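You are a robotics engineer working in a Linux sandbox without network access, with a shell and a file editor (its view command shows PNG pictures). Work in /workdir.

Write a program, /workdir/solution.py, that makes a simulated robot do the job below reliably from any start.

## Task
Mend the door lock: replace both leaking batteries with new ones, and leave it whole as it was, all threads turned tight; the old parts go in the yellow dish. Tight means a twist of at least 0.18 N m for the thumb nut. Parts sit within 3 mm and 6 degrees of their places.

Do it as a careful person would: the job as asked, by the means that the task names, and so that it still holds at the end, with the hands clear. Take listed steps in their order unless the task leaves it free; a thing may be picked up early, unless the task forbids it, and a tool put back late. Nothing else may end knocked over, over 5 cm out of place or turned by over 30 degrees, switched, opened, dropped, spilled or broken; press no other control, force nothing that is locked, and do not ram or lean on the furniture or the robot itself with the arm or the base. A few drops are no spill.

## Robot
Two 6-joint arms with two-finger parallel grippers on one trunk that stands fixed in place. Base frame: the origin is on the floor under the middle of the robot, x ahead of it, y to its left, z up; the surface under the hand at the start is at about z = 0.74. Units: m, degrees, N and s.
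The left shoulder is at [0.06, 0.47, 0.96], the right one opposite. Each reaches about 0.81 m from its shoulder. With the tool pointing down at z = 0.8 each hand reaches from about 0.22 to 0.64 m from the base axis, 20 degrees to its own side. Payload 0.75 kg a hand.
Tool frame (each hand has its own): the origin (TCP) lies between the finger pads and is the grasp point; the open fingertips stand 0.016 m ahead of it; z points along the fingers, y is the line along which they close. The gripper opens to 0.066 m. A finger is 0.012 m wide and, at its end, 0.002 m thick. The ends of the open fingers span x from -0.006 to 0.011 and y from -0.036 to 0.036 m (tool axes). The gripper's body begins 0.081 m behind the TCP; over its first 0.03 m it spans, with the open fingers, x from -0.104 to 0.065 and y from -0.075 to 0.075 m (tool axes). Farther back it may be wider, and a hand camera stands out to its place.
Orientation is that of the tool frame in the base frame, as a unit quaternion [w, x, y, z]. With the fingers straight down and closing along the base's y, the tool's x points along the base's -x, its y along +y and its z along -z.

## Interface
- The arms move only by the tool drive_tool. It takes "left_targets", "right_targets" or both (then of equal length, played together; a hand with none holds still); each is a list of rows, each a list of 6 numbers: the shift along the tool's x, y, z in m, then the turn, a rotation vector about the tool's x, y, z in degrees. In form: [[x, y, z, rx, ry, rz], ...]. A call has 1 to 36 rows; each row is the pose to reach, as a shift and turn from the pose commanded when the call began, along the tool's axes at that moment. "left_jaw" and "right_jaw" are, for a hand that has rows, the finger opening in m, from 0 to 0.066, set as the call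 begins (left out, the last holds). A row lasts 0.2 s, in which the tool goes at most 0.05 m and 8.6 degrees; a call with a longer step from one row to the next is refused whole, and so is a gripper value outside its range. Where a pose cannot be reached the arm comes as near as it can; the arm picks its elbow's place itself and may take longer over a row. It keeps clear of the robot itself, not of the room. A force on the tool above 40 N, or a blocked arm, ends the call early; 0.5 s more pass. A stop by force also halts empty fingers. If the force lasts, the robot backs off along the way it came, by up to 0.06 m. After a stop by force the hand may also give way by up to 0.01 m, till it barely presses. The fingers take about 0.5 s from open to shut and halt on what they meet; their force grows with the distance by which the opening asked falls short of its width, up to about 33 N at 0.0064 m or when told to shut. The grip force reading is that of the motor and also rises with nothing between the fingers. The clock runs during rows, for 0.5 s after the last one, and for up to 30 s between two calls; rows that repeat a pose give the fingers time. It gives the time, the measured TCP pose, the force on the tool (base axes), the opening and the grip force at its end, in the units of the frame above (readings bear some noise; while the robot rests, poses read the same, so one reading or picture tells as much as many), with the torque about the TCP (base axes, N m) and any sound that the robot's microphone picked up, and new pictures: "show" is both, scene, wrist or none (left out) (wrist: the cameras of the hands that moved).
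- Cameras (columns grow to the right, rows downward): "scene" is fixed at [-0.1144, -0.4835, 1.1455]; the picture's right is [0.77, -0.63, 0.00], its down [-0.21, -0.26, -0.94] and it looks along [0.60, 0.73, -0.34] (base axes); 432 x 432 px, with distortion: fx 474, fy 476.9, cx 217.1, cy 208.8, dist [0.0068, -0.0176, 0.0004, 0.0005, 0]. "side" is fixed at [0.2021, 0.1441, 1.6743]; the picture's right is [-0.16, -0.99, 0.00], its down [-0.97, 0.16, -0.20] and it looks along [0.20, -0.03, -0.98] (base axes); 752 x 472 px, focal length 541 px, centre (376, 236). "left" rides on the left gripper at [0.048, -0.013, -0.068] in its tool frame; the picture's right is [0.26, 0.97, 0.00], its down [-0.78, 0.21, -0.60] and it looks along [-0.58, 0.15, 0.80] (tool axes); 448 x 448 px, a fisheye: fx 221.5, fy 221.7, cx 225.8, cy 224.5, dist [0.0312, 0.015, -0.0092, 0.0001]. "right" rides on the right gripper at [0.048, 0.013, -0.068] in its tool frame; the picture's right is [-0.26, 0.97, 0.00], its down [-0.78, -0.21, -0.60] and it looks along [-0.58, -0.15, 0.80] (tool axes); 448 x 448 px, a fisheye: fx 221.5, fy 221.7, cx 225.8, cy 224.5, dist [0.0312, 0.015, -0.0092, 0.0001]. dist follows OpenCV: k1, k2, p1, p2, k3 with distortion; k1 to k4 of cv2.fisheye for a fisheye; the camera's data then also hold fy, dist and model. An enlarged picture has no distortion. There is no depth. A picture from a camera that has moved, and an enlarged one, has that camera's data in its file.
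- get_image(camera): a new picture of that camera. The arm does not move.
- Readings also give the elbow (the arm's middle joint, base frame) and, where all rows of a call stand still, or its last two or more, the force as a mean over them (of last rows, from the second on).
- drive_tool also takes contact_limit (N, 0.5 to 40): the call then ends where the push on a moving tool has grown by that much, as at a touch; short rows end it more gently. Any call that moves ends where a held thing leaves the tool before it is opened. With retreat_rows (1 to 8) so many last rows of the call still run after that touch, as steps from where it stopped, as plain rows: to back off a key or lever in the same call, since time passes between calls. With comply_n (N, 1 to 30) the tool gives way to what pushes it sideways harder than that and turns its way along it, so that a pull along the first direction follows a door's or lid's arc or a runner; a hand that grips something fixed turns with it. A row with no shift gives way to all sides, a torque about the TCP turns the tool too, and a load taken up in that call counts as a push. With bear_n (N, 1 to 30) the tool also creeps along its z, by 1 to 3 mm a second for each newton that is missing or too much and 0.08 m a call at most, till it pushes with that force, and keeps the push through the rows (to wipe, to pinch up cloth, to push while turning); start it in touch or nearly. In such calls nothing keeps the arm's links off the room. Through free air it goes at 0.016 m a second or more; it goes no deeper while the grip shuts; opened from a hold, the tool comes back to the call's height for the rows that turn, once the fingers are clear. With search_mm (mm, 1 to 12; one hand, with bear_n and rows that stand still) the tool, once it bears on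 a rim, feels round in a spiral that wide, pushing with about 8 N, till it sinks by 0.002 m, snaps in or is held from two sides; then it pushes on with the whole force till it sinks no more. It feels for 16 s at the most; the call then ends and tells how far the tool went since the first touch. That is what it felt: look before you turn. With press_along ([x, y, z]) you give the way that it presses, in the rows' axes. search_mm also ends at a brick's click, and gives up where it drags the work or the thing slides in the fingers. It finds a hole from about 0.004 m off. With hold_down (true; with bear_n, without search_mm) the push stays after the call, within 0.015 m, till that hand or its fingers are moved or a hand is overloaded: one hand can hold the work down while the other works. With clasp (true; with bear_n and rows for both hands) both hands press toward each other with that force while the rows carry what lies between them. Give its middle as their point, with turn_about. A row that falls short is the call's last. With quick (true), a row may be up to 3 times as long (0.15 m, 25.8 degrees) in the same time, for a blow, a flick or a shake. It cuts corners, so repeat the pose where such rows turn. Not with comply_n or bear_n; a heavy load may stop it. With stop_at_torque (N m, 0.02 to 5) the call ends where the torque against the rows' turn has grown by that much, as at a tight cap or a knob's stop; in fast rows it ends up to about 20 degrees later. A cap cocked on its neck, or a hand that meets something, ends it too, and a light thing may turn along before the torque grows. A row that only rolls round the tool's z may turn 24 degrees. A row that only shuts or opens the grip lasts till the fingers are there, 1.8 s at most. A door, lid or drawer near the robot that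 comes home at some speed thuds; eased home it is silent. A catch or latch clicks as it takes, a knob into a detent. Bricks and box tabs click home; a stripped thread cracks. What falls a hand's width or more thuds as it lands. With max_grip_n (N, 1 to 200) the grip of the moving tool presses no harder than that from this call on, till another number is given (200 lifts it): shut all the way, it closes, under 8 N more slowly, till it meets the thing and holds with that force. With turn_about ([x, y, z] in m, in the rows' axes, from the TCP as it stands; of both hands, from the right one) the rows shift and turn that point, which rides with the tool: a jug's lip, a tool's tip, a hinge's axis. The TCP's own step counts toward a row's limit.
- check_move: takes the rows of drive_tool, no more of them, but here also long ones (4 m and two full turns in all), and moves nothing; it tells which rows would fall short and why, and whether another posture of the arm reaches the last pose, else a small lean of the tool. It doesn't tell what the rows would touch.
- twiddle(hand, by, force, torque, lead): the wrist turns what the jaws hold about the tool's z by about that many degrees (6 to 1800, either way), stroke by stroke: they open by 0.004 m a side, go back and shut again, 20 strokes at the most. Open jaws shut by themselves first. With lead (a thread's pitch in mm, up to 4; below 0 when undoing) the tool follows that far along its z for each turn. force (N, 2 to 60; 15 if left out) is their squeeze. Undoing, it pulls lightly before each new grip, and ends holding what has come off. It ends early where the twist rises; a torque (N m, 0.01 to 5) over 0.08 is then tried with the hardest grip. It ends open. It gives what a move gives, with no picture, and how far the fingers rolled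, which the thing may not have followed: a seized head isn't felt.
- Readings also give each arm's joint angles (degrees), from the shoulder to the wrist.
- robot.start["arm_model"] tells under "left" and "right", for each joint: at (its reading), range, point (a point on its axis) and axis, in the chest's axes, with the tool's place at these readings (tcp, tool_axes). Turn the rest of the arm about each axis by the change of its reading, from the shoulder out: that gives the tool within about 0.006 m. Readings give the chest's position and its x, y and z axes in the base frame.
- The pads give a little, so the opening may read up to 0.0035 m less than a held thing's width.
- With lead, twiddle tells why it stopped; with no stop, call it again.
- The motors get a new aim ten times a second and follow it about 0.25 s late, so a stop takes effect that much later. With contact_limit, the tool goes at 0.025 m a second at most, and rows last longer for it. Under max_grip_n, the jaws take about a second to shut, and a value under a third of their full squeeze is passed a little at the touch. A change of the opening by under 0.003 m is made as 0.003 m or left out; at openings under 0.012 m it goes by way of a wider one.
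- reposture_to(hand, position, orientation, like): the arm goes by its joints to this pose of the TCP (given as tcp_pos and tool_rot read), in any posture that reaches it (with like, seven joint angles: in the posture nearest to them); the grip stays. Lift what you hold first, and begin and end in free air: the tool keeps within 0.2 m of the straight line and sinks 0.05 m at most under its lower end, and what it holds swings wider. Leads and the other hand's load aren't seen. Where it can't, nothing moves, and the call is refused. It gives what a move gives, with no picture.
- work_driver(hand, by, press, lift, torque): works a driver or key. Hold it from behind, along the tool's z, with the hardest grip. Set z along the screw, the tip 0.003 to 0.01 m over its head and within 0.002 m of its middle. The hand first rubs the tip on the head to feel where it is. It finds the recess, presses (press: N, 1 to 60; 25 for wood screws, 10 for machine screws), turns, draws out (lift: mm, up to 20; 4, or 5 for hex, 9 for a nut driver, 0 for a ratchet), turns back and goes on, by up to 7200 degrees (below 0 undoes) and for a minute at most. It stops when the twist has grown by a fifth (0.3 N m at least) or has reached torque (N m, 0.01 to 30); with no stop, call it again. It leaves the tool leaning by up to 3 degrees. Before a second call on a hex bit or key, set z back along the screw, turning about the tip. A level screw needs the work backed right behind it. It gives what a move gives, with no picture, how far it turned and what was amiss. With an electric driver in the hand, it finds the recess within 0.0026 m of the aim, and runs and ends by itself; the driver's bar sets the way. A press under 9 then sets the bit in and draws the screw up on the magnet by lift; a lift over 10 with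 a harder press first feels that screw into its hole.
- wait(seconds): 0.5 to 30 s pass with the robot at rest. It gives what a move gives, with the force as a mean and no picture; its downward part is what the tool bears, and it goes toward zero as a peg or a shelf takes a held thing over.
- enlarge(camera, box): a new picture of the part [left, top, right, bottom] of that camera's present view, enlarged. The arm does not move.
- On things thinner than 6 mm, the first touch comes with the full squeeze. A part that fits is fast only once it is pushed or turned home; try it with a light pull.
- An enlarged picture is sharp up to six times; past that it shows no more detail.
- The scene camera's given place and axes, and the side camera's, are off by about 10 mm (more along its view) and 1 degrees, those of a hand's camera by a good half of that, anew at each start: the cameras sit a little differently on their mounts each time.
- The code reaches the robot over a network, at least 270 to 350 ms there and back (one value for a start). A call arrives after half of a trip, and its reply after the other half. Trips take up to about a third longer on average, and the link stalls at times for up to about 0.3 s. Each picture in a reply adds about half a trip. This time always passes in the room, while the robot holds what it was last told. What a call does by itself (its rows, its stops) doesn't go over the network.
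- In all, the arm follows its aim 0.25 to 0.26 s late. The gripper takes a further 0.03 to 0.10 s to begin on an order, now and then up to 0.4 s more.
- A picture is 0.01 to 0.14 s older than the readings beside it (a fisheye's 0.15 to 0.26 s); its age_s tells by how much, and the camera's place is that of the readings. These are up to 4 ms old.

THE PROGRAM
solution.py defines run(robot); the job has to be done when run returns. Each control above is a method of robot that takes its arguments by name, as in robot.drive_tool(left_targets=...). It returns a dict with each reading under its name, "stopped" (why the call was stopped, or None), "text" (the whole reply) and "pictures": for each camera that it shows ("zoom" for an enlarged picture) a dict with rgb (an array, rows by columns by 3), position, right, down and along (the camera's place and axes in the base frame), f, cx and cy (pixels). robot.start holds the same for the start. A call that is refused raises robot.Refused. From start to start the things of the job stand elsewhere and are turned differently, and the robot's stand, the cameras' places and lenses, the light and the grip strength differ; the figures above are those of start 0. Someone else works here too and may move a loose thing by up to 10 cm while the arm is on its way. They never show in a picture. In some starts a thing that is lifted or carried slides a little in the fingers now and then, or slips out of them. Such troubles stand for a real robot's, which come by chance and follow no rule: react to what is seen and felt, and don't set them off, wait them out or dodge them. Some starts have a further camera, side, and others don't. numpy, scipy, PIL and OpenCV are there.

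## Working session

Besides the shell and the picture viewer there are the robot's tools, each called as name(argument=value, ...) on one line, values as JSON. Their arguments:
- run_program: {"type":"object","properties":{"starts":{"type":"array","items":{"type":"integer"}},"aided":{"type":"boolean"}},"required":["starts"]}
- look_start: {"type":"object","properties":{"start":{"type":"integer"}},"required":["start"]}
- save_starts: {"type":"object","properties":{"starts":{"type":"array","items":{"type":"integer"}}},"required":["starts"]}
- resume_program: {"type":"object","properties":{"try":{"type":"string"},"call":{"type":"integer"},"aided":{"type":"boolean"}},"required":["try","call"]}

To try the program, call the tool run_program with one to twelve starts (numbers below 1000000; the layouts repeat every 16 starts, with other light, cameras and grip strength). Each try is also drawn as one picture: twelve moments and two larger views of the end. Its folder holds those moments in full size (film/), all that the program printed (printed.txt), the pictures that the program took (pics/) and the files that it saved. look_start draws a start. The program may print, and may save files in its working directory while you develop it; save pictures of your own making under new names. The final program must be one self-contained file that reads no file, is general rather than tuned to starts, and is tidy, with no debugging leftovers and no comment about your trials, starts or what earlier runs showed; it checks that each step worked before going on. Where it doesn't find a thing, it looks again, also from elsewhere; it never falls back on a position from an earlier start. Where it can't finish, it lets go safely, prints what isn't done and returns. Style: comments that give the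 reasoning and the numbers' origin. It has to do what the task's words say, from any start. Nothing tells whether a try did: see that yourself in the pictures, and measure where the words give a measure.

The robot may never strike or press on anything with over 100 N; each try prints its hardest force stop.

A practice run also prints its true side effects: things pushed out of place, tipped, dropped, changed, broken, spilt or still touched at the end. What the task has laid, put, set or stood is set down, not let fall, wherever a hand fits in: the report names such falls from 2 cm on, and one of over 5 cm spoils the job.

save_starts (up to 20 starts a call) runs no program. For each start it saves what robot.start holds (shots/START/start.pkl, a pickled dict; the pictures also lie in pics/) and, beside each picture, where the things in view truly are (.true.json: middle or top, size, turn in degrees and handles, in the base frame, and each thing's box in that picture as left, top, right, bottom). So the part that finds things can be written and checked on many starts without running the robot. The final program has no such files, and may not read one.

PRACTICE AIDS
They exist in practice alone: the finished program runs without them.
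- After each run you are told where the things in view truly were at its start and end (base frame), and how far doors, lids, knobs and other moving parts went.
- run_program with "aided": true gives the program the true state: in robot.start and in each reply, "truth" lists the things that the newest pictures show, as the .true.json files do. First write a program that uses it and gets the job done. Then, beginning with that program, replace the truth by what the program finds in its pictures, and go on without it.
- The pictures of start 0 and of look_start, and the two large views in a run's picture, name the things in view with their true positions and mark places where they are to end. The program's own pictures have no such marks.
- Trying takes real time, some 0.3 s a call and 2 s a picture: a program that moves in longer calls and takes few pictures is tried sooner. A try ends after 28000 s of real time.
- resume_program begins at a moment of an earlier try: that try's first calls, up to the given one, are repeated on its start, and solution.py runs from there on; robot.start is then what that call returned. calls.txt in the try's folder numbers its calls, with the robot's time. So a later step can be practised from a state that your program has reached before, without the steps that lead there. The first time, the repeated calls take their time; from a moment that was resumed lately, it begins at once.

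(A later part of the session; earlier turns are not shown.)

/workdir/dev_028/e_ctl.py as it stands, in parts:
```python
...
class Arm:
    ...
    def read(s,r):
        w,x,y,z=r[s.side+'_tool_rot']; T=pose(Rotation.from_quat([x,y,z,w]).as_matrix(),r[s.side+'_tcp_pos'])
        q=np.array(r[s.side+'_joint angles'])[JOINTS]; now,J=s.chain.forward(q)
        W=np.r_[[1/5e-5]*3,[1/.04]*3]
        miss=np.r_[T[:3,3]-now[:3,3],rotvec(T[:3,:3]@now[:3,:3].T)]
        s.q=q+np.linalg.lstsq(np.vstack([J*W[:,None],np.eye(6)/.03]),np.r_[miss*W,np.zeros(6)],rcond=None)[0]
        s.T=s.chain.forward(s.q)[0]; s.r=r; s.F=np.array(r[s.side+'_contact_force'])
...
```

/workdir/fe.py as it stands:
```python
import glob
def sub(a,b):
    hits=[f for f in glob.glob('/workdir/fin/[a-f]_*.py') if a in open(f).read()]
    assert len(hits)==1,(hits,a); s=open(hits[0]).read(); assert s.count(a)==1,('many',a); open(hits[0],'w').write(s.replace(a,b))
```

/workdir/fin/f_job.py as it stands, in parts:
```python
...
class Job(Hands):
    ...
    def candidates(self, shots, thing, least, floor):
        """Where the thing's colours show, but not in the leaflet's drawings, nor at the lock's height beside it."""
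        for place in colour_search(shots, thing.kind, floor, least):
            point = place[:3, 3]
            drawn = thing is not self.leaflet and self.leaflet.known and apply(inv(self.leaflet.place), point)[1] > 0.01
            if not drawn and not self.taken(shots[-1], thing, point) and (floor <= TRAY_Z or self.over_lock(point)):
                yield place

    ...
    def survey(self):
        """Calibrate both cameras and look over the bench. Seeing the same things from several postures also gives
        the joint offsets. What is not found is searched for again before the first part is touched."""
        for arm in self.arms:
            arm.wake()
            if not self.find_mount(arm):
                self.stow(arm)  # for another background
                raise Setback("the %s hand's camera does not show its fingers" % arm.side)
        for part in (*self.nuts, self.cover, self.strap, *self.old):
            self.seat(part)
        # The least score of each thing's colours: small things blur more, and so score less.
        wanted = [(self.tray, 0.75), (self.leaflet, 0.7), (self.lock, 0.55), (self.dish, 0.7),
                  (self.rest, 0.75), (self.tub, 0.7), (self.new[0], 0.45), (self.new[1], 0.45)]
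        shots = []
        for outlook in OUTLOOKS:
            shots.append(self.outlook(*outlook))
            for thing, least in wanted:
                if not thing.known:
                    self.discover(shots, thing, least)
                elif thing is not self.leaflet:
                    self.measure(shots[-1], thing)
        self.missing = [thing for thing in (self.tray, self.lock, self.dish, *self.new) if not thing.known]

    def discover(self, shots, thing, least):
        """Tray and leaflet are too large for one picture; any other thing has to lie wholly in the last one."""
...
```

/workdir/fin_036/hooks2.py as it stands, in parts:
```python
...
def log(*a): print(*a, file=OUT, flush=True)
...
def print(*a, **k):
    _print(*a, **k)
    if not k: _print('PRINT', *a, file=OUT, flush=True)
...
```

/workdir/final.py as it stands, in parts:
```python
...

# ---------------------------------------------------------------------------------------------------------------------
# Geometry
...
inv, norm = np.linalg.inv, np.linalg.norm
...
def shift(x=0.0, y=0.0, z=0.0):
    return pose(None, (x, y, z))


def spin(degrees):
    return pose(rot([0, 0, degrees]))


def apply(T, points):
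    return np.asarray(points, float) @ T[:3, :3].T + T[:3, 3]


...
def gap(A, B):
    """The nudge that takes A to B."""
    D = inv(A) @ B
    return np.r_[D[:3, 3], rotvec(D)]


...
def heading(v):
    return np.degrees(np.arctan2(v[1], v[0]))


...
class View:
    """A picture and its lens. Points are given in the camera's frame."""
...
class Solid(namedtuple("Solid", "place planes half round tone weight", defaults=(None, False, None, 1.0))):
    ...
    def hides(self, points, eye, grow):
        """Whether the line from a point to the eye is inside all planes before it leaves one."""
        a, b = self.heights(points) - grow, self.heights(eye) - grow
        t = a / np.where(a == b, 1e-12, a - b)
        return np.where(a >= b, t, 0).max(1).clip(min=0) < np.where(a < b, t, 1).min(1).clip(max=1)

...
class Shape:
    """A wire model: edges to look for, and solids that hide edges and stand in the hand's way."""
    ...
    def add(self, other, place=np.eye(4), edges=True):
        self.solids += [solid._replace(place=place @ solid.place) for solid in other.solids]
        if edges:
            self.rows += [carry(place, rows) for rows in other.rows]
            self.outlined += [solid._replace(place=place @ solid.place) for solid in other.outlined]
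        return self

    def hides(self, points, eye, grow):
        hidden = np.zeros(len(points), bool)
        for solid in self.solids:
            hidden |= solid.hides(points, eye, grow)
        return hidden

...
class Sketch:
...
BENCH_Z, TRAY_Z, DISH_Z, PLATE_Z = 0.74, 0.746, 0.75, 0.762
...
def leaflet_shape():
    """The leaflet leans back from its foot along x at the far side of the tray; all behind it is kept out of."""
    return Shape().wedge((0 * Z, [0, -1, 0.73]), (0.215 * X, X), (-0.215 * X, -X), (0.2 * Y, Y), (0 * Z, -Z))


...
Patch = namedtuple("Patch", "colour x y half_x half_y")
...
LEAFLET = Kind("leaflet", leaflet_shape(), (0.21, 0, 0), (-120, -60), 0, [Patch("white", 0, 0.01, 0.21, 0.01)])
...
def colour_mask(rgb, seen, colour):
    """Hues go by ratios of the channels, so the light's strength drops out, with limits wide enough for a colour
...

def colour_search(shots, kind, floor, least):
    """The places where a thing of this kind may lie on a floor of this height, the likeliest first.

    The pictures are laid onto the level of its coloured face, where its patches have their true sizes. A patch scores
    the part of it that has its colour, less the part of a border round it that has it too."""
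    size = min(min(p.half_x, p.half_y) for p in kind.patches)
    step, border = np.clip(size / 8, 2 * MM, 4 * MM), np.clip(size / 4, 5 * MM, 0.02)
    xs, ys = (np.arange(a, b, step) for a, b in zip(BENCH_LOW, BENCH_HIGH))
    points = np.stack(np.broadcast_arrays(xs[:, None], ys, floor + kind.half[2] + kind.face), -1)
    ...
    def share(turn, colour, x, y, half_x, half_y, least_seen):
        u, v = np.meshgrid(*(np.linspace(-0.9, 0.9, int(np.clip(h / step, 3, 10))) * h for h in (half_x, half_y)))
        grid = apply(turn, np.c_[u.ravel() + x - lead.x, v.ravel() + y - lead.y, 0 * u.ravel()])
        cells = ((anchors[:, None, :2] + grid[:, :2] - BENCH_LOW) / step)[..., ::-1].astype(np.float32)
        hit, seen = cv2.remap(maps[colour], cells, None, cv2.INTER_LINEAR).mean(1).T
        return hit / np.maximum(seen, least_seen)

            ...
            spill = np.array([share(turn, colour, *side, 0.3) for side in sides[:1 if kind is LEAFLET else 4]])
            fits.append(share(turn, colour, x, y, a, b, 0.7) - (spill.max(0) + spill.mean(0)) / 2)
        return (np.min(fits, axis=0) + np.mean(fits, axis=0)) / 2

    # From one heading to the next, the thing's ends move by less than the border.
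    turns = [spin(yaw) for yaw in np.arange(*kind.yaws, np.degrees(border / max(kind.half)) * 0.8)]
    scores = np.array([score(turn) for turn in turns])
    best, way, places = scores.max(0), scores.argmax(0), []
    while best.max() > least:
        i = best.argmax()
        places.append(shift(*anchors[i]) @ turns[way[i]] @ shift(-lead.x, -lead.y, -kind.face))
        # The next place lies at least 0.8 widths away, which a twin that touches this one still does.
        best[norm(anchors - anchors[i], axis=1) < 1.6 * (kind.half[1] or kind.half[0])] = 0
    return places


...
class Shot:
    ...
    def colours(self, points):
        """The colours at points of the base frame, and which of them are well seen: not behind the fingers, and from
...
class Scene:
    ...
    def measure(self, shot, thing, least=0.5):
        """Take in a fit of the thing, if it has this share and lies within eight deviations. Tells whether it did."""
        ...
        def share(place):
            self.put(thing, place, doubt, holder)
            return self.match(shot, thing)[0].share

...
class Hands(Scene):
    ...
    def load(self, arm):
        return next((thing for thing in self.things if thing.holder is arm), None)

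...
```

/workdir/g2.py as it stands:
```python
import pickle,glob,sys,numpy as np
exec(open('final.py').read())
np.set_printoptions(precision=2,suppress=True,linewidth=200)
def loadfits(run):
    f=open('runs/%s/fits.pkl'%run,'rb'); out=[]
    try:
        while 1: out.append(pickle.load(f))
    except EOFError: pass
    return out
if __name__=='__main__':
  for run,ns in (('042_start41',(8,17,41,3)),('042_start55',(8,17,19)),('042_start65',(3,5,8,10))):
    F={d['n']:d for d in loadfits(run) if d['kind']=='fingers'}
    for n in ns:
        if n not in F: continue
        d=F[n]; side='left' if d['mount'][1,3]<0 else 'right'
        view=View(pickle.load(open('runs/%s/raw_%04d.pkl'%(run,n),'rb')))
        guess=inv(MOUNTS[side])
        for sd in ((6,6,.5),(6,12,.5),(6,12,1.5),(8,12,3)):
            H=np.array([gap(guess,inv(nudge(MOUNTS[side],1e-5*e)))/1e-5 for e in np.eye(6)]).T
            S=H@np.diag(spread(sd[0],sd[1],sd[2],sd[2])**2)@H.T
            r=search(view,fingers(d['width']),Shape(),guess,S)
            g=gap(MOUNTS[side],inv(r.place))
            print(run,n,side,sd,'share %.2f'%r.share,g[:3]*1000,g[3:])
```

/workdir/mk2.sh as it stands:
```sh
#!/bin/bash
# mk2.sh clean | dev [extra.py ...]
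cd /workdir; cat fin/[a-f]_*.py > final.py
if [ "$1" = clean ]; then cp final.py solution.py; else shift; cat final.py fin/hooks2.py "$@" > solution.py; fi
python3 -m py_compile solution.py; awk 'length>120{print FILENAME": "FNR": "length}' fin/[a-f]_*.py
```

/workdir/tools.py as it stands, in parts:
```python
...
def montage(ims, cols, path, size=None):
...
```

View /workdir/m.png

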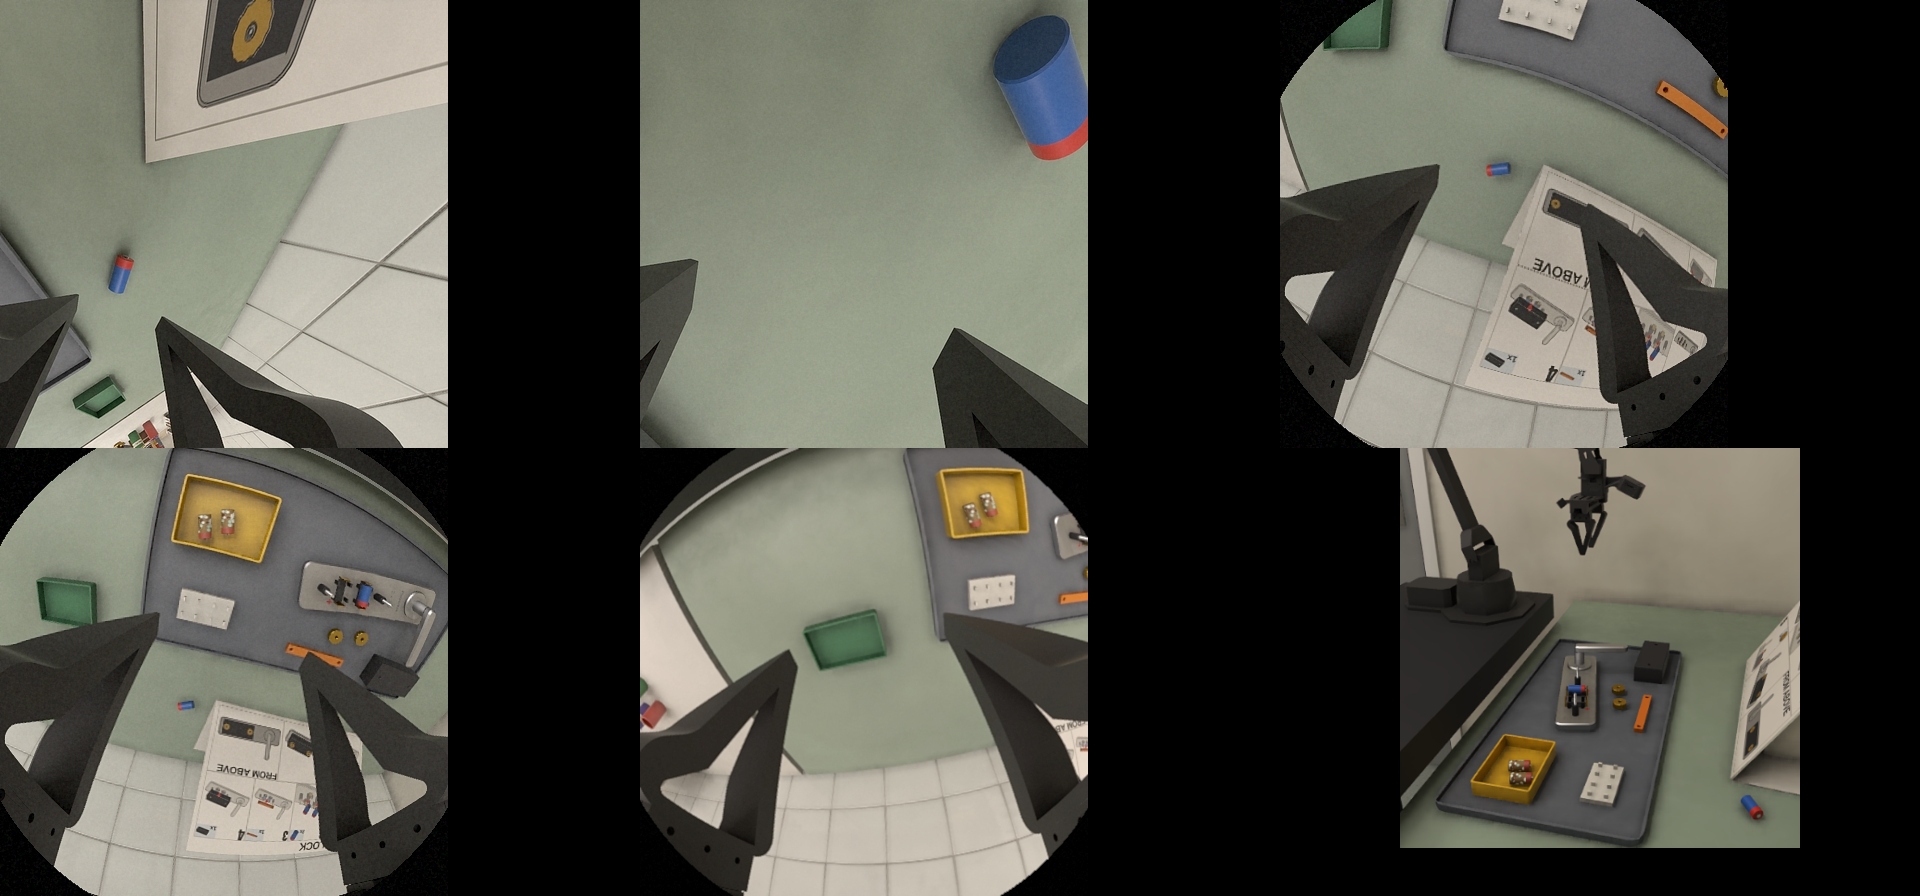

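```bash
cd /workdir; ls shots | head -30; python3 - <<'E'
import json,glob
for f in sorted(glob.glob('shots/*/pics/*side*.true.json')+glob.glob('shots/*/*side*.true.json'))[:2]:
    d=json.load(open(f)); print(f)
    for t in (d if isinstance(d,list) else d.get('things',d)): print('  ',t)
E
for r in runs/042_start* runs/036_start*; do echo -n "$r "; grep -m1 "thing tray" $r/log.txt | tr -d '\n'; grep -m1 "thing leaflet" $r/log.txt; echo; done | grep start
```

```text
0
1
10
11
12
13
14
15
2
3
4
5
6
7
8
9
shots/0/pics/000_side.true.json
   {'name': 'door lock', 'centre': [0.392, 0.184, 0.778], 'size': [0.27, 0.138, 0.064], 'yaw': -71.0, 'tilt': 0, 'foot_top_z': [0.746, 0.81], 'box': [267, 205, 422, 309]}
   {'name': 'battery cover', 'centre': [0.379, 0.121, 0.779], 'size': [0.132, 0.058, 0.034], 'yaw': -71.0, 'tilt': 0, 'foot_top_z': [0.762, 0.796], 'box': [331, 205, 417, 273]}
   {'name': 'fresh battery', 'centre': [0.541, -0.064, 0.748], 'size': [0.017, 0.034, 0.017], 'yaw': -31.0, 'tilt': 0, 'foot_top_z': [0.74, 0.757], 'box': [452, 133, 472, 148]}
   {'name': 'fresh battery', 'centre': [0.456, -0.158, 0.755], 'size': [0.017, 0.034, 0.017], 'yaw': 121.0, 'tilt': 7, 'foot_top_z': [0.745, 0.764], 'box': [513, 167, 532, 186]}
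   {'name': 'thumb nut', 'centre': [0.363, 0.169, 0.803], 'size': [0.026, 0.026, 0.014], 'yaw': -71.0, 'tilt': 0, 'foot_top_z': [0.796, 0.81], 'box': [339, 242, 355, 258]}
   {'name': 'thumb nut', 'centre': [0.395, 0.074, 0.803], 'size': [0.026, 0.026, 0.014], 'yaw': -71.0, 'tilt': 0, 'foot_top_z': [0.796, 0.81], 'box': [393, 214, 409, 230]}
   {'name': 'yellow dish', 'top': [0.279, -0.101, 0.75], 'size': [0.108, 0.078], 'yaw': -90.0}
   {'name': 'yellow dish', 'centre': [0.279, -0.101, 0.758], 'size': [0.12, 0.09, 0.025], 'yaw': -90.0, 'tilt': 0, 'foot_top_z': [0.746, 0.771], 'box': [472, 251, 554, 310]}
   {'name': 'repair tray', 'centre': [0.34, 0.093, 0.747], 'size': [0.58, 0.3, 0.014], 'yaw': -90.0, 'tilt': 0, 'foot_top_z': [0.74, 0.754], 'box': [220, 158, 575, 373]}
   {'name': 'cell rest', 'centre': [0.414, -0.097, 0.753], 'size': [0.08, 0.048, 0.015], 'yaw': -90.0, 'tilt': 0, 'foot_top_z': [0.746, 0.761], 'box': [469, 188, 517, 221]}
   {'name': 'leaflet', 'centre': [0.7, 0.099, 0.873], 'size': [0.42, 0.193, 0.265], 'yaw': -90.0, 'tilt': 0, 'foot_top_z': [0.74, 1.005], 'box': [212, 0, 489, 134]}
   {'name': 'recycling tub', 'centre': [0.468, -0.31, 0.75], 'size': [0.12, 0.08, 0.02], 'yaw': -90.0, 'tilt': 0, 'foot_top_z': [0.74, 0.76], 'box': [567, 132, 639, 186]}
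shots/1/pics/000_side.true.json
   {'name': 'door lock', 'centre': [0.41, 0.141, 0.778], 'size': [0.27, 0.138, 0.064], 'yaw': -73.0, 'tilt': 0, 'foot_top_z': [0.746, 0.81], 'box': [239, 209, 433, 319]}
   {'name': 'battery cover', 'centre': [0.394, 0.079, 0.779], 'size': [0.132, 0.058, 0.034], 'yaw': -73.0, 'tilt': 0, 'foot_top_z': [0.762, 0.796], 'box': [324, 236, 426, 297]}
   {'name': 'fresh battery', 'centre': [0.363, -0.037, 0.755], 'size': [0.017, 0.034, 0.017], 'yaw': 86.0, 'tilt': 7, 'foot_top_z': [0.745, 0.764], 'box': [447, 289, 462, 314]}
   {'name': 'fresh battery', 'centre': [0.505, -0.063, 0.755], 'size': [0.017, 0.034, 0.017], 'yaw': -178.0, 'tilt': 7, 'foot_top_z': [0.745, 0.764], 'box': [466, 207, 489, 219]}
   {'name': 'thumb nut', 'centre': [0.38, 0.126, 0.803], 'size': [0.026, 0.026, 0.014], 'yaw': -73.0, 'tilt': 0, 'foot_top_z': [0.796, 0.81], 'box': [328, 255, 348, 276]}
   {'name': 'thumb nut', 'centre': [0.408, 0.031, 0.803], 'size': [0.026, 0.026, 0.014], 'yaw': -73.0, 'tilt': 0, 'foot_top_z': [0.796, 0.81], 'box': [401, 243, 420, 264]}
   {'name': 'yellow dish', 'top': [0.315, -0.116, 0.75], 'size': [0.108, 0.078], 'yaw': -97.0}
   {'name': 'yellow dish', 'centre': [0.315, -0.116, 0.758], 'size': [0.12, 0.09, 0.025], 'yaw': -97.0, 'tilt': 0, 'foot_top_z': [0.746, 0.771], 'box': [460, 298, 558, 384]}
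   {'name': 'repair tray', 'centre': [0.397, 0.07, 0.747], 'size': [0.58, 0.3, 0.014], 'yaw': -97.0, 'tilt': 0, 'foot_top_z': [0.74, 0.754], 'box': [156, 147, 585, 422]}
   {'name': 'cell rest', 'centre': [0.45, -0.127, 0.753], 'size': [0.08, 0.048, 0.015], 'yaw': -97.0, 'tilt': 0, 'foot_top_z': [0.746, 0.761], 'box': [513, 236, 545, 273]}
   {'name': 'leaflet', 'centre': [0.698, 0.082, 0.873], 'size': [0.42, 0.193, 0.265], 'yaw': -91.0, 'tilt': 0, 'foot_top_z': [0.74, 1.005], 'box': [249, 0, 559, 167]}
   {'name': 'recycling tub', 'centre': [0.468, -0.31, 0.75], 'size': [0.12, 0.08, 0.02], 'yaw': -90.0, 'tilt': 0, 'foot_top_z': [0.74, 0.76], 'box': [630, 247, 652, 255]}
runs/042_start41 
runs/042_start42    thing tray [405.   120.   746.08] 94 tilt 0.3   thing leaflet [646.04 203.14 740.  ] -85 tilt 0.0
runs/042_start43    thing tray [357.28 144.94 745.61] 89 tilt 0.1   thing leaflet [620.33 113.45 740.  ] -75 tilt 0.0
runs/042_start44    thing tray [358.97 229.11 745.81] 90 tilt 0.2   thing leaflet [630.01 248.47 740.  ] -93 tilt 0.0
runs/042_start45    thing tray [342.81 130.53 745.42] 94 tilt 0.2   thing leaflet [552.    75.71 740.  ] -88 tilt 0.0
runs/042_start47    thing tray [338.43 218.32 744.73] 97 tilt 0.3   thing leaflet [580.01  33.52 740.  ] -87 tilt 0.0
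runs/042_start54    thing tray [297.27 164.08 745.14] 92 tilt 0.2   thing leaflet [572.04 232.85 740.  ] -95 tilt 0.0
runs/042_start55    thing tray [368.44  77.91 745.89] 90 tilt 0.1
runs/042_start56    thing tray [428.08  89.52 743.99] 87 tilt 0.3   thing leaflet [636.02  39.33 740.  ] -86 tilt 0.0
runs/042_start62    thing tray [384.5   39.86 745.28] 86 tilt 0.1   thing leaflet [598.   87.9 740. ] -89 tilt 0.0
runs/042_start64    thing tray [334.28 101.81 746.89] 89 tilt 0.1   thing leaflet [598.   185.71 740.  ] -88 tilt 0.0
runs/042_start65    thing tray [394.1   69.27 745.74] 84 tilt 0.1   thing leaflet [610.01  19.52 740.  ] -87 tilt 0.0
runs/036_start29    thing tray [336.4  134.26 745.17] 94 tilt 0.2   thing leaflet [546.02 105.33 740.  ] -86 tilt 0.0
runs/036_start31    thing tray [337.36 221.21 745.43] 97 tilt 0.2   thing leaflet [574.02 165.33 740.  ] -86 tilt 0.0
runs/036_start40    thing tray [420.88  86.43 745.26] 86 tilt 0.2   thing leaflet [632.02  13.33 740.  ] -86 tilt 0.0
runs/036_start46    thing tray [377.41  29.97 746.18] 86 tilt 0.2   thing leaflet [598.    59.71 740.  ] -88 tilt 0.0
runs/036_start48    thing tray [334.7   89.06 745.7 ] 90 tilt 0.1   thing leaflet [610.02 129.33 740.  ] -86 tilt 0.0
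runs/036_start49    thing tray [392.23  69.86 746.  ] 84 tilt 0.1   thing leaflet [602.  193.9 740. ] -89 tilt 0.0
runs/036_start51    thing tray [331.96  71.23 745.62] 83 tilt 0.1   thing leaflet [590.1  102.57 740.  ] -82 tilt 0.0
runs/036_start52    thing tray [387.71 163.38 744.43] 90 tilt 0.1   thing leaflet [592.02 138.66 740.  ] -94 tilt 0.0
runs/036_start53    thing tray [365.6   74.83 745.53] 95 tilt 0.2   thing leaflet [666.1  129.42 740.  ] -98 tilt 0.0
runs/036_start54    thing tray [297.54 169.41 745.6 ] 92 tilt 0.1   thing leaflet [568.02 196.66 740.  ] -94 tilt 0.0
```

```bash
cd /workdir; cat > h1.py <<'E'
from g2 import *
import json,os,types
def truth(start,name):
    out=[]
    for f in glob.glob('shots/%d/pics/*.true.json'%(start%16)):
        out+=[t for t in json.load(open(f)) if t['name']==name and 'centre' in t]
    return out[0] if out else None
class FShot(Shot):
    def __init__(s,view,cam,mount,width):
        s.view,s.cam,s.width=view,cam,width; s.arm=types.SimpleNamespace(mount=mount)
    @property
    def camera(s): return s.cam
def survey_shots(run):
    A=loadfits(run); log=open('runs/%s/log.txt'%run).read()
    if 'CHECKPOINT 0' not in log: return None
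    end=int(log.split('CHECKPOINT 0 call ')[1].split()[0]); shots={}
    for d in A:
        if d['n']<=end and d['kind']!='fingers':
            pic=pickle.load(open('runs/%s/raw_%04d.pkl'%(run,d['n']),'rb'))
            if pic.get('model')=='fisheye': shots[d['n']]=FShot(View(pic),d['camera'],d['mount'],d['width'])
    return list(shots.values())[-5:]
RUNS=[r[5:] for r in sorted(glob.glob('runs/033_start*')+glob.glob('runs/036_start*')+glob.glob('runs/042_start*'))]
def foot(start):
    t=truth(start,'leaflet')
    return shift(*t['centre'][:2],0.74)@spin(t['yaw'])@shift(0,-0.0965)
if __name__=='__main__':
    from tools import montage
    for k in range(16):
        t=truth(k,'leaflet'); print(k,t and (t['centre'],t['size'],t['yaw']), foot(k)[:2,3]*1000 if t else None)
    ims=[]
    for run in ['042_start55','042_start47','042_start43','042_start44']:
        shots=survey_shots(run); print(run,len(shots))
        xs,ys=np.arange(0.17,0.72,0.002),np.arange(-0.46,0.6,0.002)
        pts=np.stack(np.broadcast_arrays(xs[:,None],ys,0.74),-1)
        looks=[s.colours(pts) for s in shots]; times=sum(s for _,s in looks)
        rgb=sum(c*s[...,None] for c,s in looks)/times.clip(1)[...,None]
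        m=sum(colour_mask(c,s,'white')&s for c,s in looks)/times.clip(1)
        ims+=[rgb.astype('u1'),np.dstack([m*255,m*255,np.where(times,m*255,90)]).astype('u1')]
    montage(ims,2,'m.png')
E
python3 h1.py
```

```text
Traceback (most recent call last):
  File "/workdir/h1.py", line 29, in <module>
    t=truth(k,'leaflet'); print(k,t and (t['centre'],t['size'],t['yaw']), foot(k)[:2,3]*1000 if t else None)
  File "/workdir/h1.py", line 6, in truth
    out+=[t for t in json.load(open(f)) if t['name']==name and 'centre' in t]
                                           ~^^^^^^^^
TypeError: string indices must be integers, not 'str'
```

View /workdir/m.png

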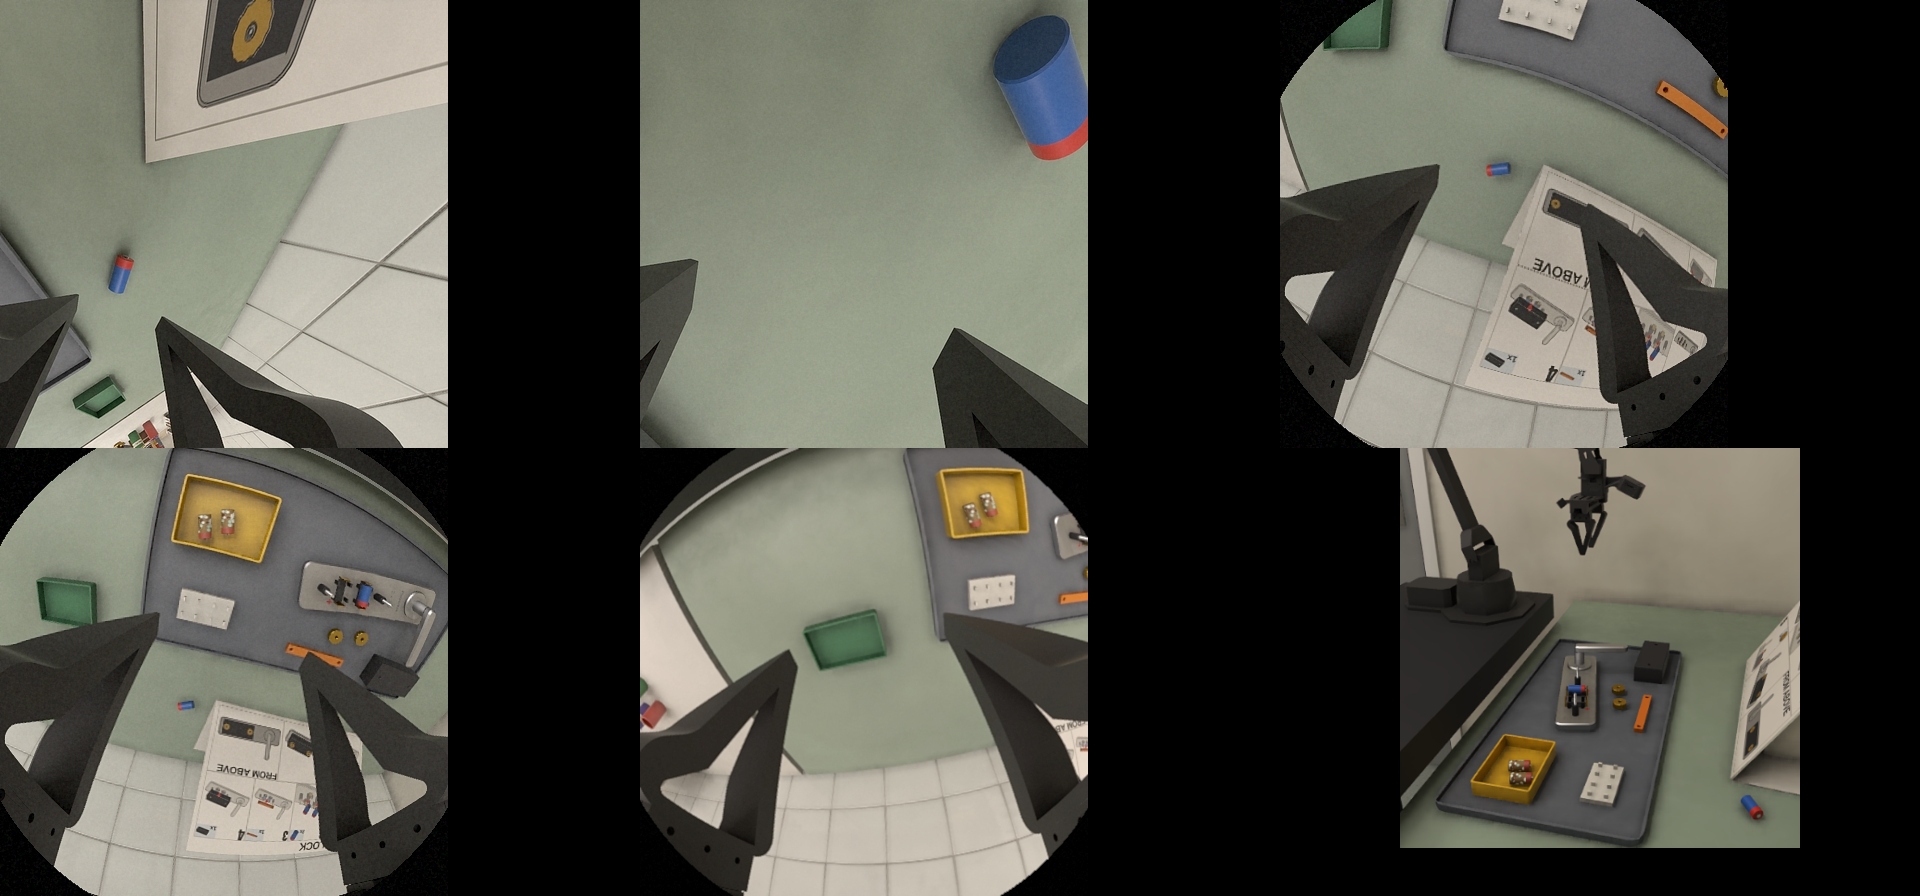

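```bash
cd /workdir; sed -i "s/out+=\[t for t in json.load(open(f)) if/out+=[t for t in json.load(open(f))['things'] if/" h1.py; python3 h1.py
```

```text
0 ([0.7, 0.099, 0.873], [0.42, 0.193, 0.265], -90.0) [603.5  99. ]
1 ([0.698, 0.082, 0.873], [0.42, 0.193, 0.265], -91.0) [601.51  83.68]
2 None None
3 ([0.688, 0.091, 0.873], [0.42, 0.193, 0.265], -81.0) [592.69  75.9 ]
4 ([0.677, 0.122, 0.873], [0.42, 0.193, 0.265], -87.0) [580.63 116.95]
5 ([0.742, 0.131, 0.873], [0.42, 0.193, 0.265], -95.0) [645.87 139.41]
6 ([0.659, 0.243, 0.873], [0.42, 0.193, 0.265], -96.0) [563.03 253.09]
7 ([0.727, -0.011, 0.873], [0.42, 0.193, 0.265], -95.0) [630.87  -2.59]
8 None None
9 ([0.725, 0.056, 0.873], [0.42, 0.193, 0.265], -100.0) [629.97  72.76]
10 ([0.738, 0.1, 0.873], [0.42, 0.193, 0.265], -85.0) [641.87  91.59]
11 None None
12 None None
13 ([0.636, 0.08, 0.873], [0.42, 0.193, 0.265], -88.0) [539.56  76.63]
14 ([0.689, 0.072, 0.873], [0.42, 0.193, 0.265], -86.0) [592.74  65.27]
15 ([0.663, 0.192, 0.873], [0.42, 0.193, 0.265], -88.0) [566.56 188.63]
042_start55 5
042_start47 5
042_start43 5
042_start44 5
```

View /workdir/m.png

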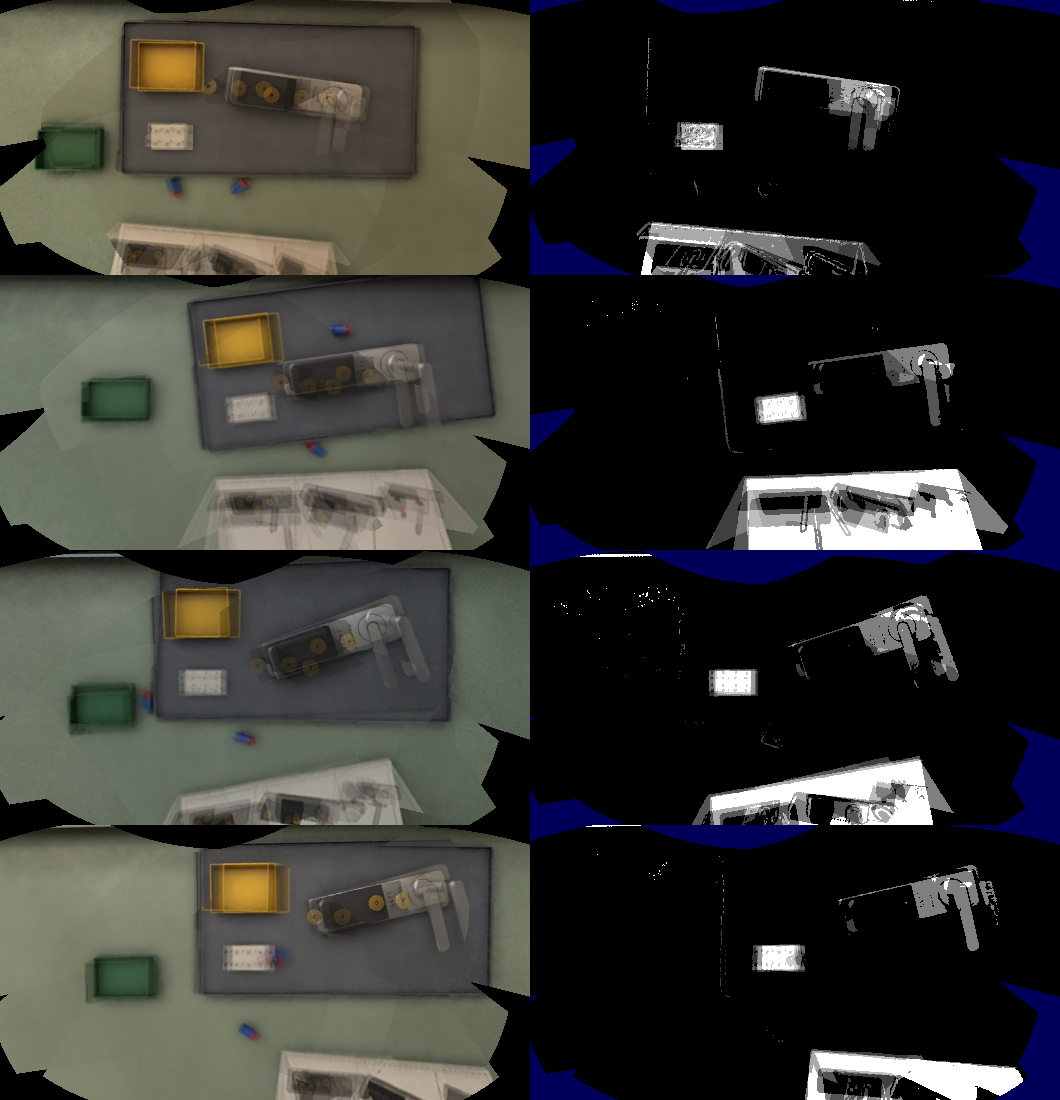

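```bash
cd /workdir; cp -r fin fin_042; python3 - <<'E'
from fe import sub
sub('''grey = ~green & (b > 0.7 * r) & (b < 1.3 * r)''','''grey = ~green & (b > 0.6 * r) & (b < 1.4 * r)''')
sub('''            sides = [(x, y - b - border, a, border / 2), (x, y + b + border, a, border / 2),
                     (x - a - border, y, border / 2, b), (x + a + border, y, border / 2, b)]
            # The leaflet's patch is the strip along its foot, which has a border only in front.
            spill = np.array([share(turn, colour, *side, 0.3) for side in sides[:1 if kind is LEAFLET else 4]])
''','''            sides = [(x - a - border, y, border / 2, b), (x + a + border, y, border / 2, b),
                     (x, y - b - border, a, border / 2), (x, y + b + border, a, border / 2)]
            # The leaflet's patch is the strip along its foot, which has no border at the back.
            spill = np.array([share(turn, colour, *side, 0.3) for side in sides[:3 if kind is LEAFLET else 4]])
''')
sub('''[Patch("white", 0, 0.01, 0.21, 0.01)])''','''[Patch("white", 0, 0.01, 0.22, 0.01)])''')
E
./mk2.sh dev; cat > h2.py <<'E'
from h1 import *
import time
for run in RUNS:
    shots=survey_shots(run)
    if not shots or len(shots)<5: print(run,'skip'); continue
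    k=int(run.split('start')[1]); t=truth(k,'leaflet'); row=[]
    for n in range(1,6):
        t0=time.time(); r=colour_search(shots[:n],LEAFLET,BENCH_Z,0.7)
        if not r: row.append('      -      '); continue
        if t: g=gap(foot(k),r[0]); row.append('%4.0f %3.0f %4.1f'%(g[0]*1000,g[1]*1000,g[5]))
        else: row.append('[%3.0f %3.0f %3.0f]'%(*r[0][:2,3]*1000,heading(r[0][:2,0])))
    print(run,k%16,' | '.join(row),'%.1fs'%(time.time()-t0),flush=True)
E
python3 h2.py
```

```text
033_start25 9  -42   3  0.7 |    6   5  0.7 |   11   2 -1.4 |    9   2 -0.4 |    7   1 -0.4 2.2s
033_start26 10    7   4 -0.1 |    7   4 -0.1 |    3   6 -0.1 |    1   4 -0.1 |   -1   6 -0.1 2.1s
033_start27 11 [624  99 -74] | [630  77 -74] | [626 112 -79] | [626 112 -79] | [624 120 -80] 2.5s
033_start28 12       -       | [632 317 -95] | [632 311 -95] | [632 315 -95] | [632 305 -95] 1.9s
036_start29 13  -97  -0  1.8 |   -3   3  0.7 |       -       |   -1   2 -0.4 |   -3   1  0.7 2.0s
036_start31 15   12   1  2.9 |    1  -1  2.9 |    1  -3  0.7 |    5   1  1.8 |   -7  -0  1.8 2.0s
036_start40 8 [630  38 -87] | [630  31 -86] | [628  22 -88] | [632  20 -87] | [630  19 -86] 2.1s
036_start46 14  -72   6 -2.4 |    4   5 -1.3 |   10   3 -2.4 |    6   3 -2.4 |   -0   3 -2.4 2.2s
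036_start48 0   34  11  3.8 |   21  11  2.7 |       -       |       -       |       -       2.3s
036_start49 1  -88  -1  0.5 |   16   1  0.5 |    9  -3 -1.7 |    5  -1 -1.7 |   -5  -2 -0.6 2.2s
036_start51 3  -64  -1 -0.8 |    5  -1 -1.9 |   -1   2 -1.9 |   -5   2 -1.9 |   -9   1 -0.8 2.1s
036_start52 4    5   7 -6.8 |   -7   8 -5.7 |       -       |   11   3 -2.4 |    5   1 -3.5 2.1s
036_start53 5   -7  18 -2.1 |   -9  17 -2.1 |   -2   6  0.1 |   -2   4  0.1 |   -2   4  0.1 2.0s
036_start54 6   52   2  0.0 |    3  -7  2.2 |       -       |       -       |       -       2.1s
042_start41 skip
042_start42 10  -37   9 -1.2 |   -7   9 -1.2 |   -2  12 -0.1 |   -5  11 -0.1 |   -2  14  1.0 2.2s
042_start43 11 [600 180 -76] | [620 102 -77] | [620 100 -80] | [622 106 -80] | [624 110 -80] 2.1s
042_start44 12 [630 298 -93] | [638 311 -96] | [638 311 -95] | [638 307 -95] | [638 315 -95] 2.1s
042_start45 13  -89  12 -0.4 |   -5  11  0.7 |       -       |   -1   8 -0.4 |       -       2.0s
042_start47 15   59   1  0.7 |    7   1  0.7 |    9  -1  0.7 |    9  -1  0.7 |    7  -1  0.7 2.2s
042_start54 6   54   3  1.1 |   -7  -2  2.2 |       -       |       -       |       -       2.1s
042_start55 7   -4   1 -2.1 |   -4   1 -2.1 |   12   2 -1.0 |    8   4 -1.0 |   10   4  0.1 2.1s
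042_start56 8 [634  37 -86] | [634  33 -86] | [636  31 -86] | [636  29 -86] | [638  29 -85] 1.9s
042_start62 14  -64   6 -3.4 |  -12   2 -2.4 |    0   5 -1.3 |   -4   4 -2.4 |   -4   6 -1.3 2.0s
042_start64 0  -19  -5  0.6 |   -5  -3  0.6 |    1  -7  0.6 |   -3  -5 -0.5 |   -5  -5 -0.5 2.2s
042_start65 1  -16   0  1.6 |   -0   0  2.6 |       -       |       -       |  -12   2  0.5 2.3s
```

```bash
cd /workdir; cat > h3.py <<'E'
from h1 import *
import inspect
src=open('final.py').read(); i=src.index('def colour_search'); j=src.index('# ------',i)
exec(src[i:j].replace("    while best.max() > least:","    SC.append(best.max())\n    while best.max() > least:"))
SC=[]
V=[(0.22,0.01),(0.23,0.01),(0.222,0.006)]
for run in RUNS:
    shots=survey_shots(run)
    if not shots or len(shots)<5: continue
    k=int(run.split('start')[1]); t=truth(k,'leaflet'); row=[]
    for hx,hy in V:
      LEAFLET=LEAFLET._replace(patches=[Patch("white",0,hy,hx,hy)])
      for n in (2,5):
        r=colour_search(shots[:n],LEAFLET,BENCH_Z,0.3)
        if not r: row.append('      -      '); continue
        if t: g=gap(foot(k),r[0]); row.append('%.2f %4.0f %3.0f %4.1f'%(SC[-1],g[0]*1000,g[1]*1000,g[5]))
        else: row.append('%.2f %3.0f %3.0f %3.0f  '%(SC[-1],*r[0][:2,3]*1000,heading(r[0][:2,0])))
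    print(run,'%2d'%(k%16),' | '.join(row),flush=True)
E
python3 h3.py
```

```text
033_start25  9 0.93    6   5  0.7 | 0.82    7   1 -0.4 | 0.97   15   5  0.7 | 0.89   13   0 -0.4 | 0.90    7   5  0.7 | 0.81   11   2 -0.4
033_start26 10 0.98    7   4 -0.1 | 0.83   -1   6 -0.1 | 0.98    7   4 -0.1 | 0.92   -3   4 -0.1 | 0.97   -6   5 -0.1 | 0.89   -1   6 -0.1
033_start27 11 0.83 630  77 -74   | 0.83 624 120 -80   | 0.82 636  57 -74   | 0.85 624 120 -80   | 0.77 630  74 -75   | 0.79 626 117 -80  
033_start28 12 0.92 632 317 -95   | 0.90 632 305 -95   | 0.94 634 321 -95   | 0.93 632 321 -95   | 0.91 634 319 -95   | 0.86 632 315 -95  
036_start29 13 0.99   -3   3  0.7 | 0.75   -3   1  0.7 | 0.96    1   2  0.7 | 0.86   -3   1  0.7 | 0.94   -3   3  0.7 | 0.79   -7   1 -0.4
036_start31 15 0.90    1  -1  2.9 | 0.77   -7  -0  1.8 | 0.88    1  -1  2.9 | 0.79    1   1  1.8 | 0.89    5   1  1.8 | 0.79   -1  -3  0.7
036_start40  8 0.98 630  31 -86   | 0.71 630  19 -86   | 0.97 630  18 -87   | 0.85 630  23 -86   | 0.95 630  20 -87   | 0.73 634  18 -86  
036_start46 14 0.97    4   5 -1.3 | 0.74   -0   3 -2.4 | 0.97    6   3 -1.3 | 0.84   -0   3 -1.3 | 0.96   10   5 -1.3 | 0.81    6   3 -1.3
036_start48  0 0.94   21  11  2.7 | 0.64    1  -1 -0.5 | 0.94   27  11  2.7 | 0.67    1  -1  0.6 | 0.90   23  11  2.7 | 0.61    1   3 -0.5
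036_start49  1 0.98   16   1  0.5 | 0.74   -5  -2 -0.6 | 0.97   26  -1  0.5 | 0.86    7  -3 -0.6 | 0.93   12  -1 -0.6 | 0.74   -5  -2 -1.7
036_start51  3 0.96    5  -1 -1.9 | 0.71   -9   1 -0.8 | 0.97   21  -2 -1.9 | 0.76  -15  -0 -1.9 | 0.94    3  -1 -1.9 | 0.68  -16  -0 -1.9
036_start52  4 0.84   -7   8 -5.7 | 0.75    5   1 -3.5 | 0.82   -1   7 -6.8 | 0.87    5   1 -2.4 | 0.79   -7  10 -6.8 | 0.78   13   3 -2.4
036_start53  5 0.80   -9  17 -2.1 | 0.80   -2   4  0.1 | 0.80    1  16 -2.1 | 0.81   -2   4  0.1 | 0.80   -9  17 -2.1 | 0.74   -5   4  0.1
036_start54  6 0.81    3  -7  2.2 | 0.55 -165  -8 -5.4 | 0.84    3  -7  1.1 | 0.73  -12 -14  1.1 | 0.77    7  -2  2.2 | 0.56 -170  -7 -3.3
042_start42 10 0.99   -7   9 -1.2 | 0.80   -2  14  1.0 | 0.99   17   9 -1.2 | 0.86   -2  12 -0.1 | 0.98    9   9 -1.2 | 0.84   -3  14  1.0
042_start43 11 0.87 620 102 -77   | 0.71 624 110 -80   | 0.86 620 102 -79   | 0.76 624 100 -80   | 0.85 630  55 -76   | 0.73 624 101 -80  
042_start44 12 0.91 638 311 -96   | 0.87 638 315 -95   | 0.90 638 311 -96   | 0.85 640 331 -95   | 0.89 638 305 -96   | 0.84 638 305 -95  
042_start45 13 0.95   -5  11  0.7 | 0.67    2   8  1.8 | 0.94   -5  11  0.7 | 0.82    1   8  0.7 | 0.92  -11  11  0.7 | 0.66    1  12  0.7
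042_start47 15 0.96    7   1  0.7 | 0.78    7  -1  0.7 | 0.95    7   1  0.7 | 0.88    5  -1  0.7 | 0.82    7   3  0.7 | 0.75    7   3  0.7
042_start54  6 0.88   -7  -2  2.2 | 0.58    5 -10  1.1 | 0.89   -7  -2  2.2 | 0.70    5 -10  0.0 | 0.88   -9  -2  2.2 | 0.59    2 -13 -1.1
042_start55  7 0.97   -4   1 -2.1 | 0.80   10   4  0.1 | 0.87   -4   1 -2.1 | 0.89    6   4 -1.0 | 0.92   -3   1 -2.1 | 0.82    2   3 -1.0
042_start56  8 0.98 634  33 -86   | 0.84 638  29 -85   | 0.95 636  25 -86   | 0.86 638  29 -85   | 0.96 634  38 -86   | 0.84 640  29 -85  
042_start62 14 0.96  -12   2 -2.4 | 0.80   -4   6 -1.3 | 0.91   20   2 -2.4 | 0.85   -4   6 -1.3 | 0.91   -0   1 -2.4 | 0.79   -8   6 -1.3
042_start64  0 0.87   -5  -3  0.6 | 0.80   -5  -5 -0.5 | 0.94   13  -5 -0.5 | 0.88   -5  -5 -0.5 | 0.89    5  -5  0.6 | 0.82   -3  -5 -0.5
042_start65  1 0.90   -0   0  2.6 | 0.73  -12   2  0.5 | 0.94    6   1  2.6 | 0.80    8   1  1.6 | 0.90   -8   0  1.6 | 0.74    4   3  0.5
```

```bash
cd /workdir; python3 - <<'E'
from fe import sub
sub('''[Patch("white", 0, 0.01, 0.22, 0.01)])''','''[Patch("white", 0, 0.01, 0.23, 0.01)])''')
sub('''(0.215 * X, X), (-0.215 * X, -X)''','''(0.22 * X, X), (-0.22 * X, -X)''')
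sub('''        for place in colour_search(shots, thing.kind, floor, least):
            point = place[:3, 3]
            drawn = thing is not self.leaflet and self.leaflet.known and apply(inv(self.leaflet.place), point)[1] > 0.01
''','''        drawings = Shape()
        if self.leaflet.known and thing is not self.leaflet:
            drawings.add(LEAFLET.shape, self.leaflet.place)
        for place in colour_search(shots, thing.kind, floor, least):
            point = place[:3, 3]
            drawn = drawings.hides(point[None], shots[-1].camera[:3, 3], -0.01)[0]
''')
sub('''(self.leaflet, 0.7)''','''(self.leaflet, 0.6)''')
sub('''                if not thing.known:
                    self.discover(shots, thing, least)
                elif thing is not self.leaflet:
                    self.measure(shots[-1], thing)
''','''                if not thing.known or thing is self.leaflet:  # each picture may show more of the leaflet's ends
                    self.discover(shots, thing, least)
                else:
                    self.measure(shots[-1], thing)
''')
E
./mk2.sh dev; sed -i 's/^for free in .*/for free in ([0,1,2,4,5,6,7],[0,1,2,4,5,6,7,8],[0,1,2,3,4,5,6,7]):/' g5.py; time python3 g5.py
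```

```text
524 50
free [0, 1, 2, 4, 5, 6, 7] cost 1006 [7.986, -1.971, -0.114, 0.0, 0.086, 1.488, 0.211, 0.412, 0.0, 0.0, 0.0, 0.0]
    left [ 0.62  0.31 -0.62  0.1  -0.35 -0.31 -0.05] [2.71 3.45 6.77 0.29 0.34 0.42 0.29]
    right [-0.71  1.14 -0.01  0.13  0.52  0.28 -0.13] [2.98 3.53 8.15 0.41 0.46 0.38 0.38]
    w 0 [[-0.7, -0.4], [0.3, 1.24], [-0.04, -0.03], [-0.06, -0.01], [0.26, 0.4], [0.02, -0.13]]
    w 1 [[-0.13, -0.15], [0.73, 0.91], [0.1, 0.24], [0.05, -0.03], [-0.78, -0.93], [-0.09, -0.06]]
free [0, 1, 2, 4, 5, 6, 7, 8] cost 1002 [7.916, -2.105, -0.117, 0.0, 0.016, 1.463, 0.21, 0.415, 0.09, 0.0, 0.0, 0.0]
    left [ 0.5   0.44 -0.62  0.11 -0.3  -0.29 -0.17] [2.74 3.47 6.76 0.28 0.33 0.42 0.27]
    right [-0.57  1.28 -0.05  0.15  0.45  0.27 -0.23] [2.97 3.55 8.16 0.4  0.44 0.37 0.35]
    w 0 [[-0.78, -0.41], [0.22, 1.25], [-0.04, -0.03], [-0.14, 0.0], [0.24, 0.4], [0.02, -0.12]]
    w 1 [[-0.12, -0.16], [0.78, 0.95], [0.1, 0.23], [0.1, -0.03], [-0.68, -0.9], [-0.08, -0.07]]
free [0, 1, 2, 3, 4, 5, 6, 7] cost 323 [7.941, -1.704, -0.321, 0.084, 0.041, 1.875, 0.201, 0.437, 0.0, 0.0, 0.0, 0.0]
    left [-0.03 -0.13 -0.12  0.04  0.02 -0.15 -0.71] [2.65 3.59 6.72 0.24 0.3  0.42 0.21]
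    right [-0.04  0.79  0.4   0.1   0.14  0.09 -0.66] [2.81 3.62 8.19 0.36 0.3  0.35 0.22]
    w 0 [[0.03, -0.41], [-0.32, -0.04], [-0.01, 0.0], [-0.16, 0.02], [-0.01, 0.07], [-0.0, -0.05]]
    w 1 [[0.04, -0.19], [0.08, 0.09], [-0.03, 0.09], [0.02, 0.01], [0.04, -0.13], [0.04, -0.05]]
real	1m32.198s
user	1m31.849s
sys	0m0.399s
```

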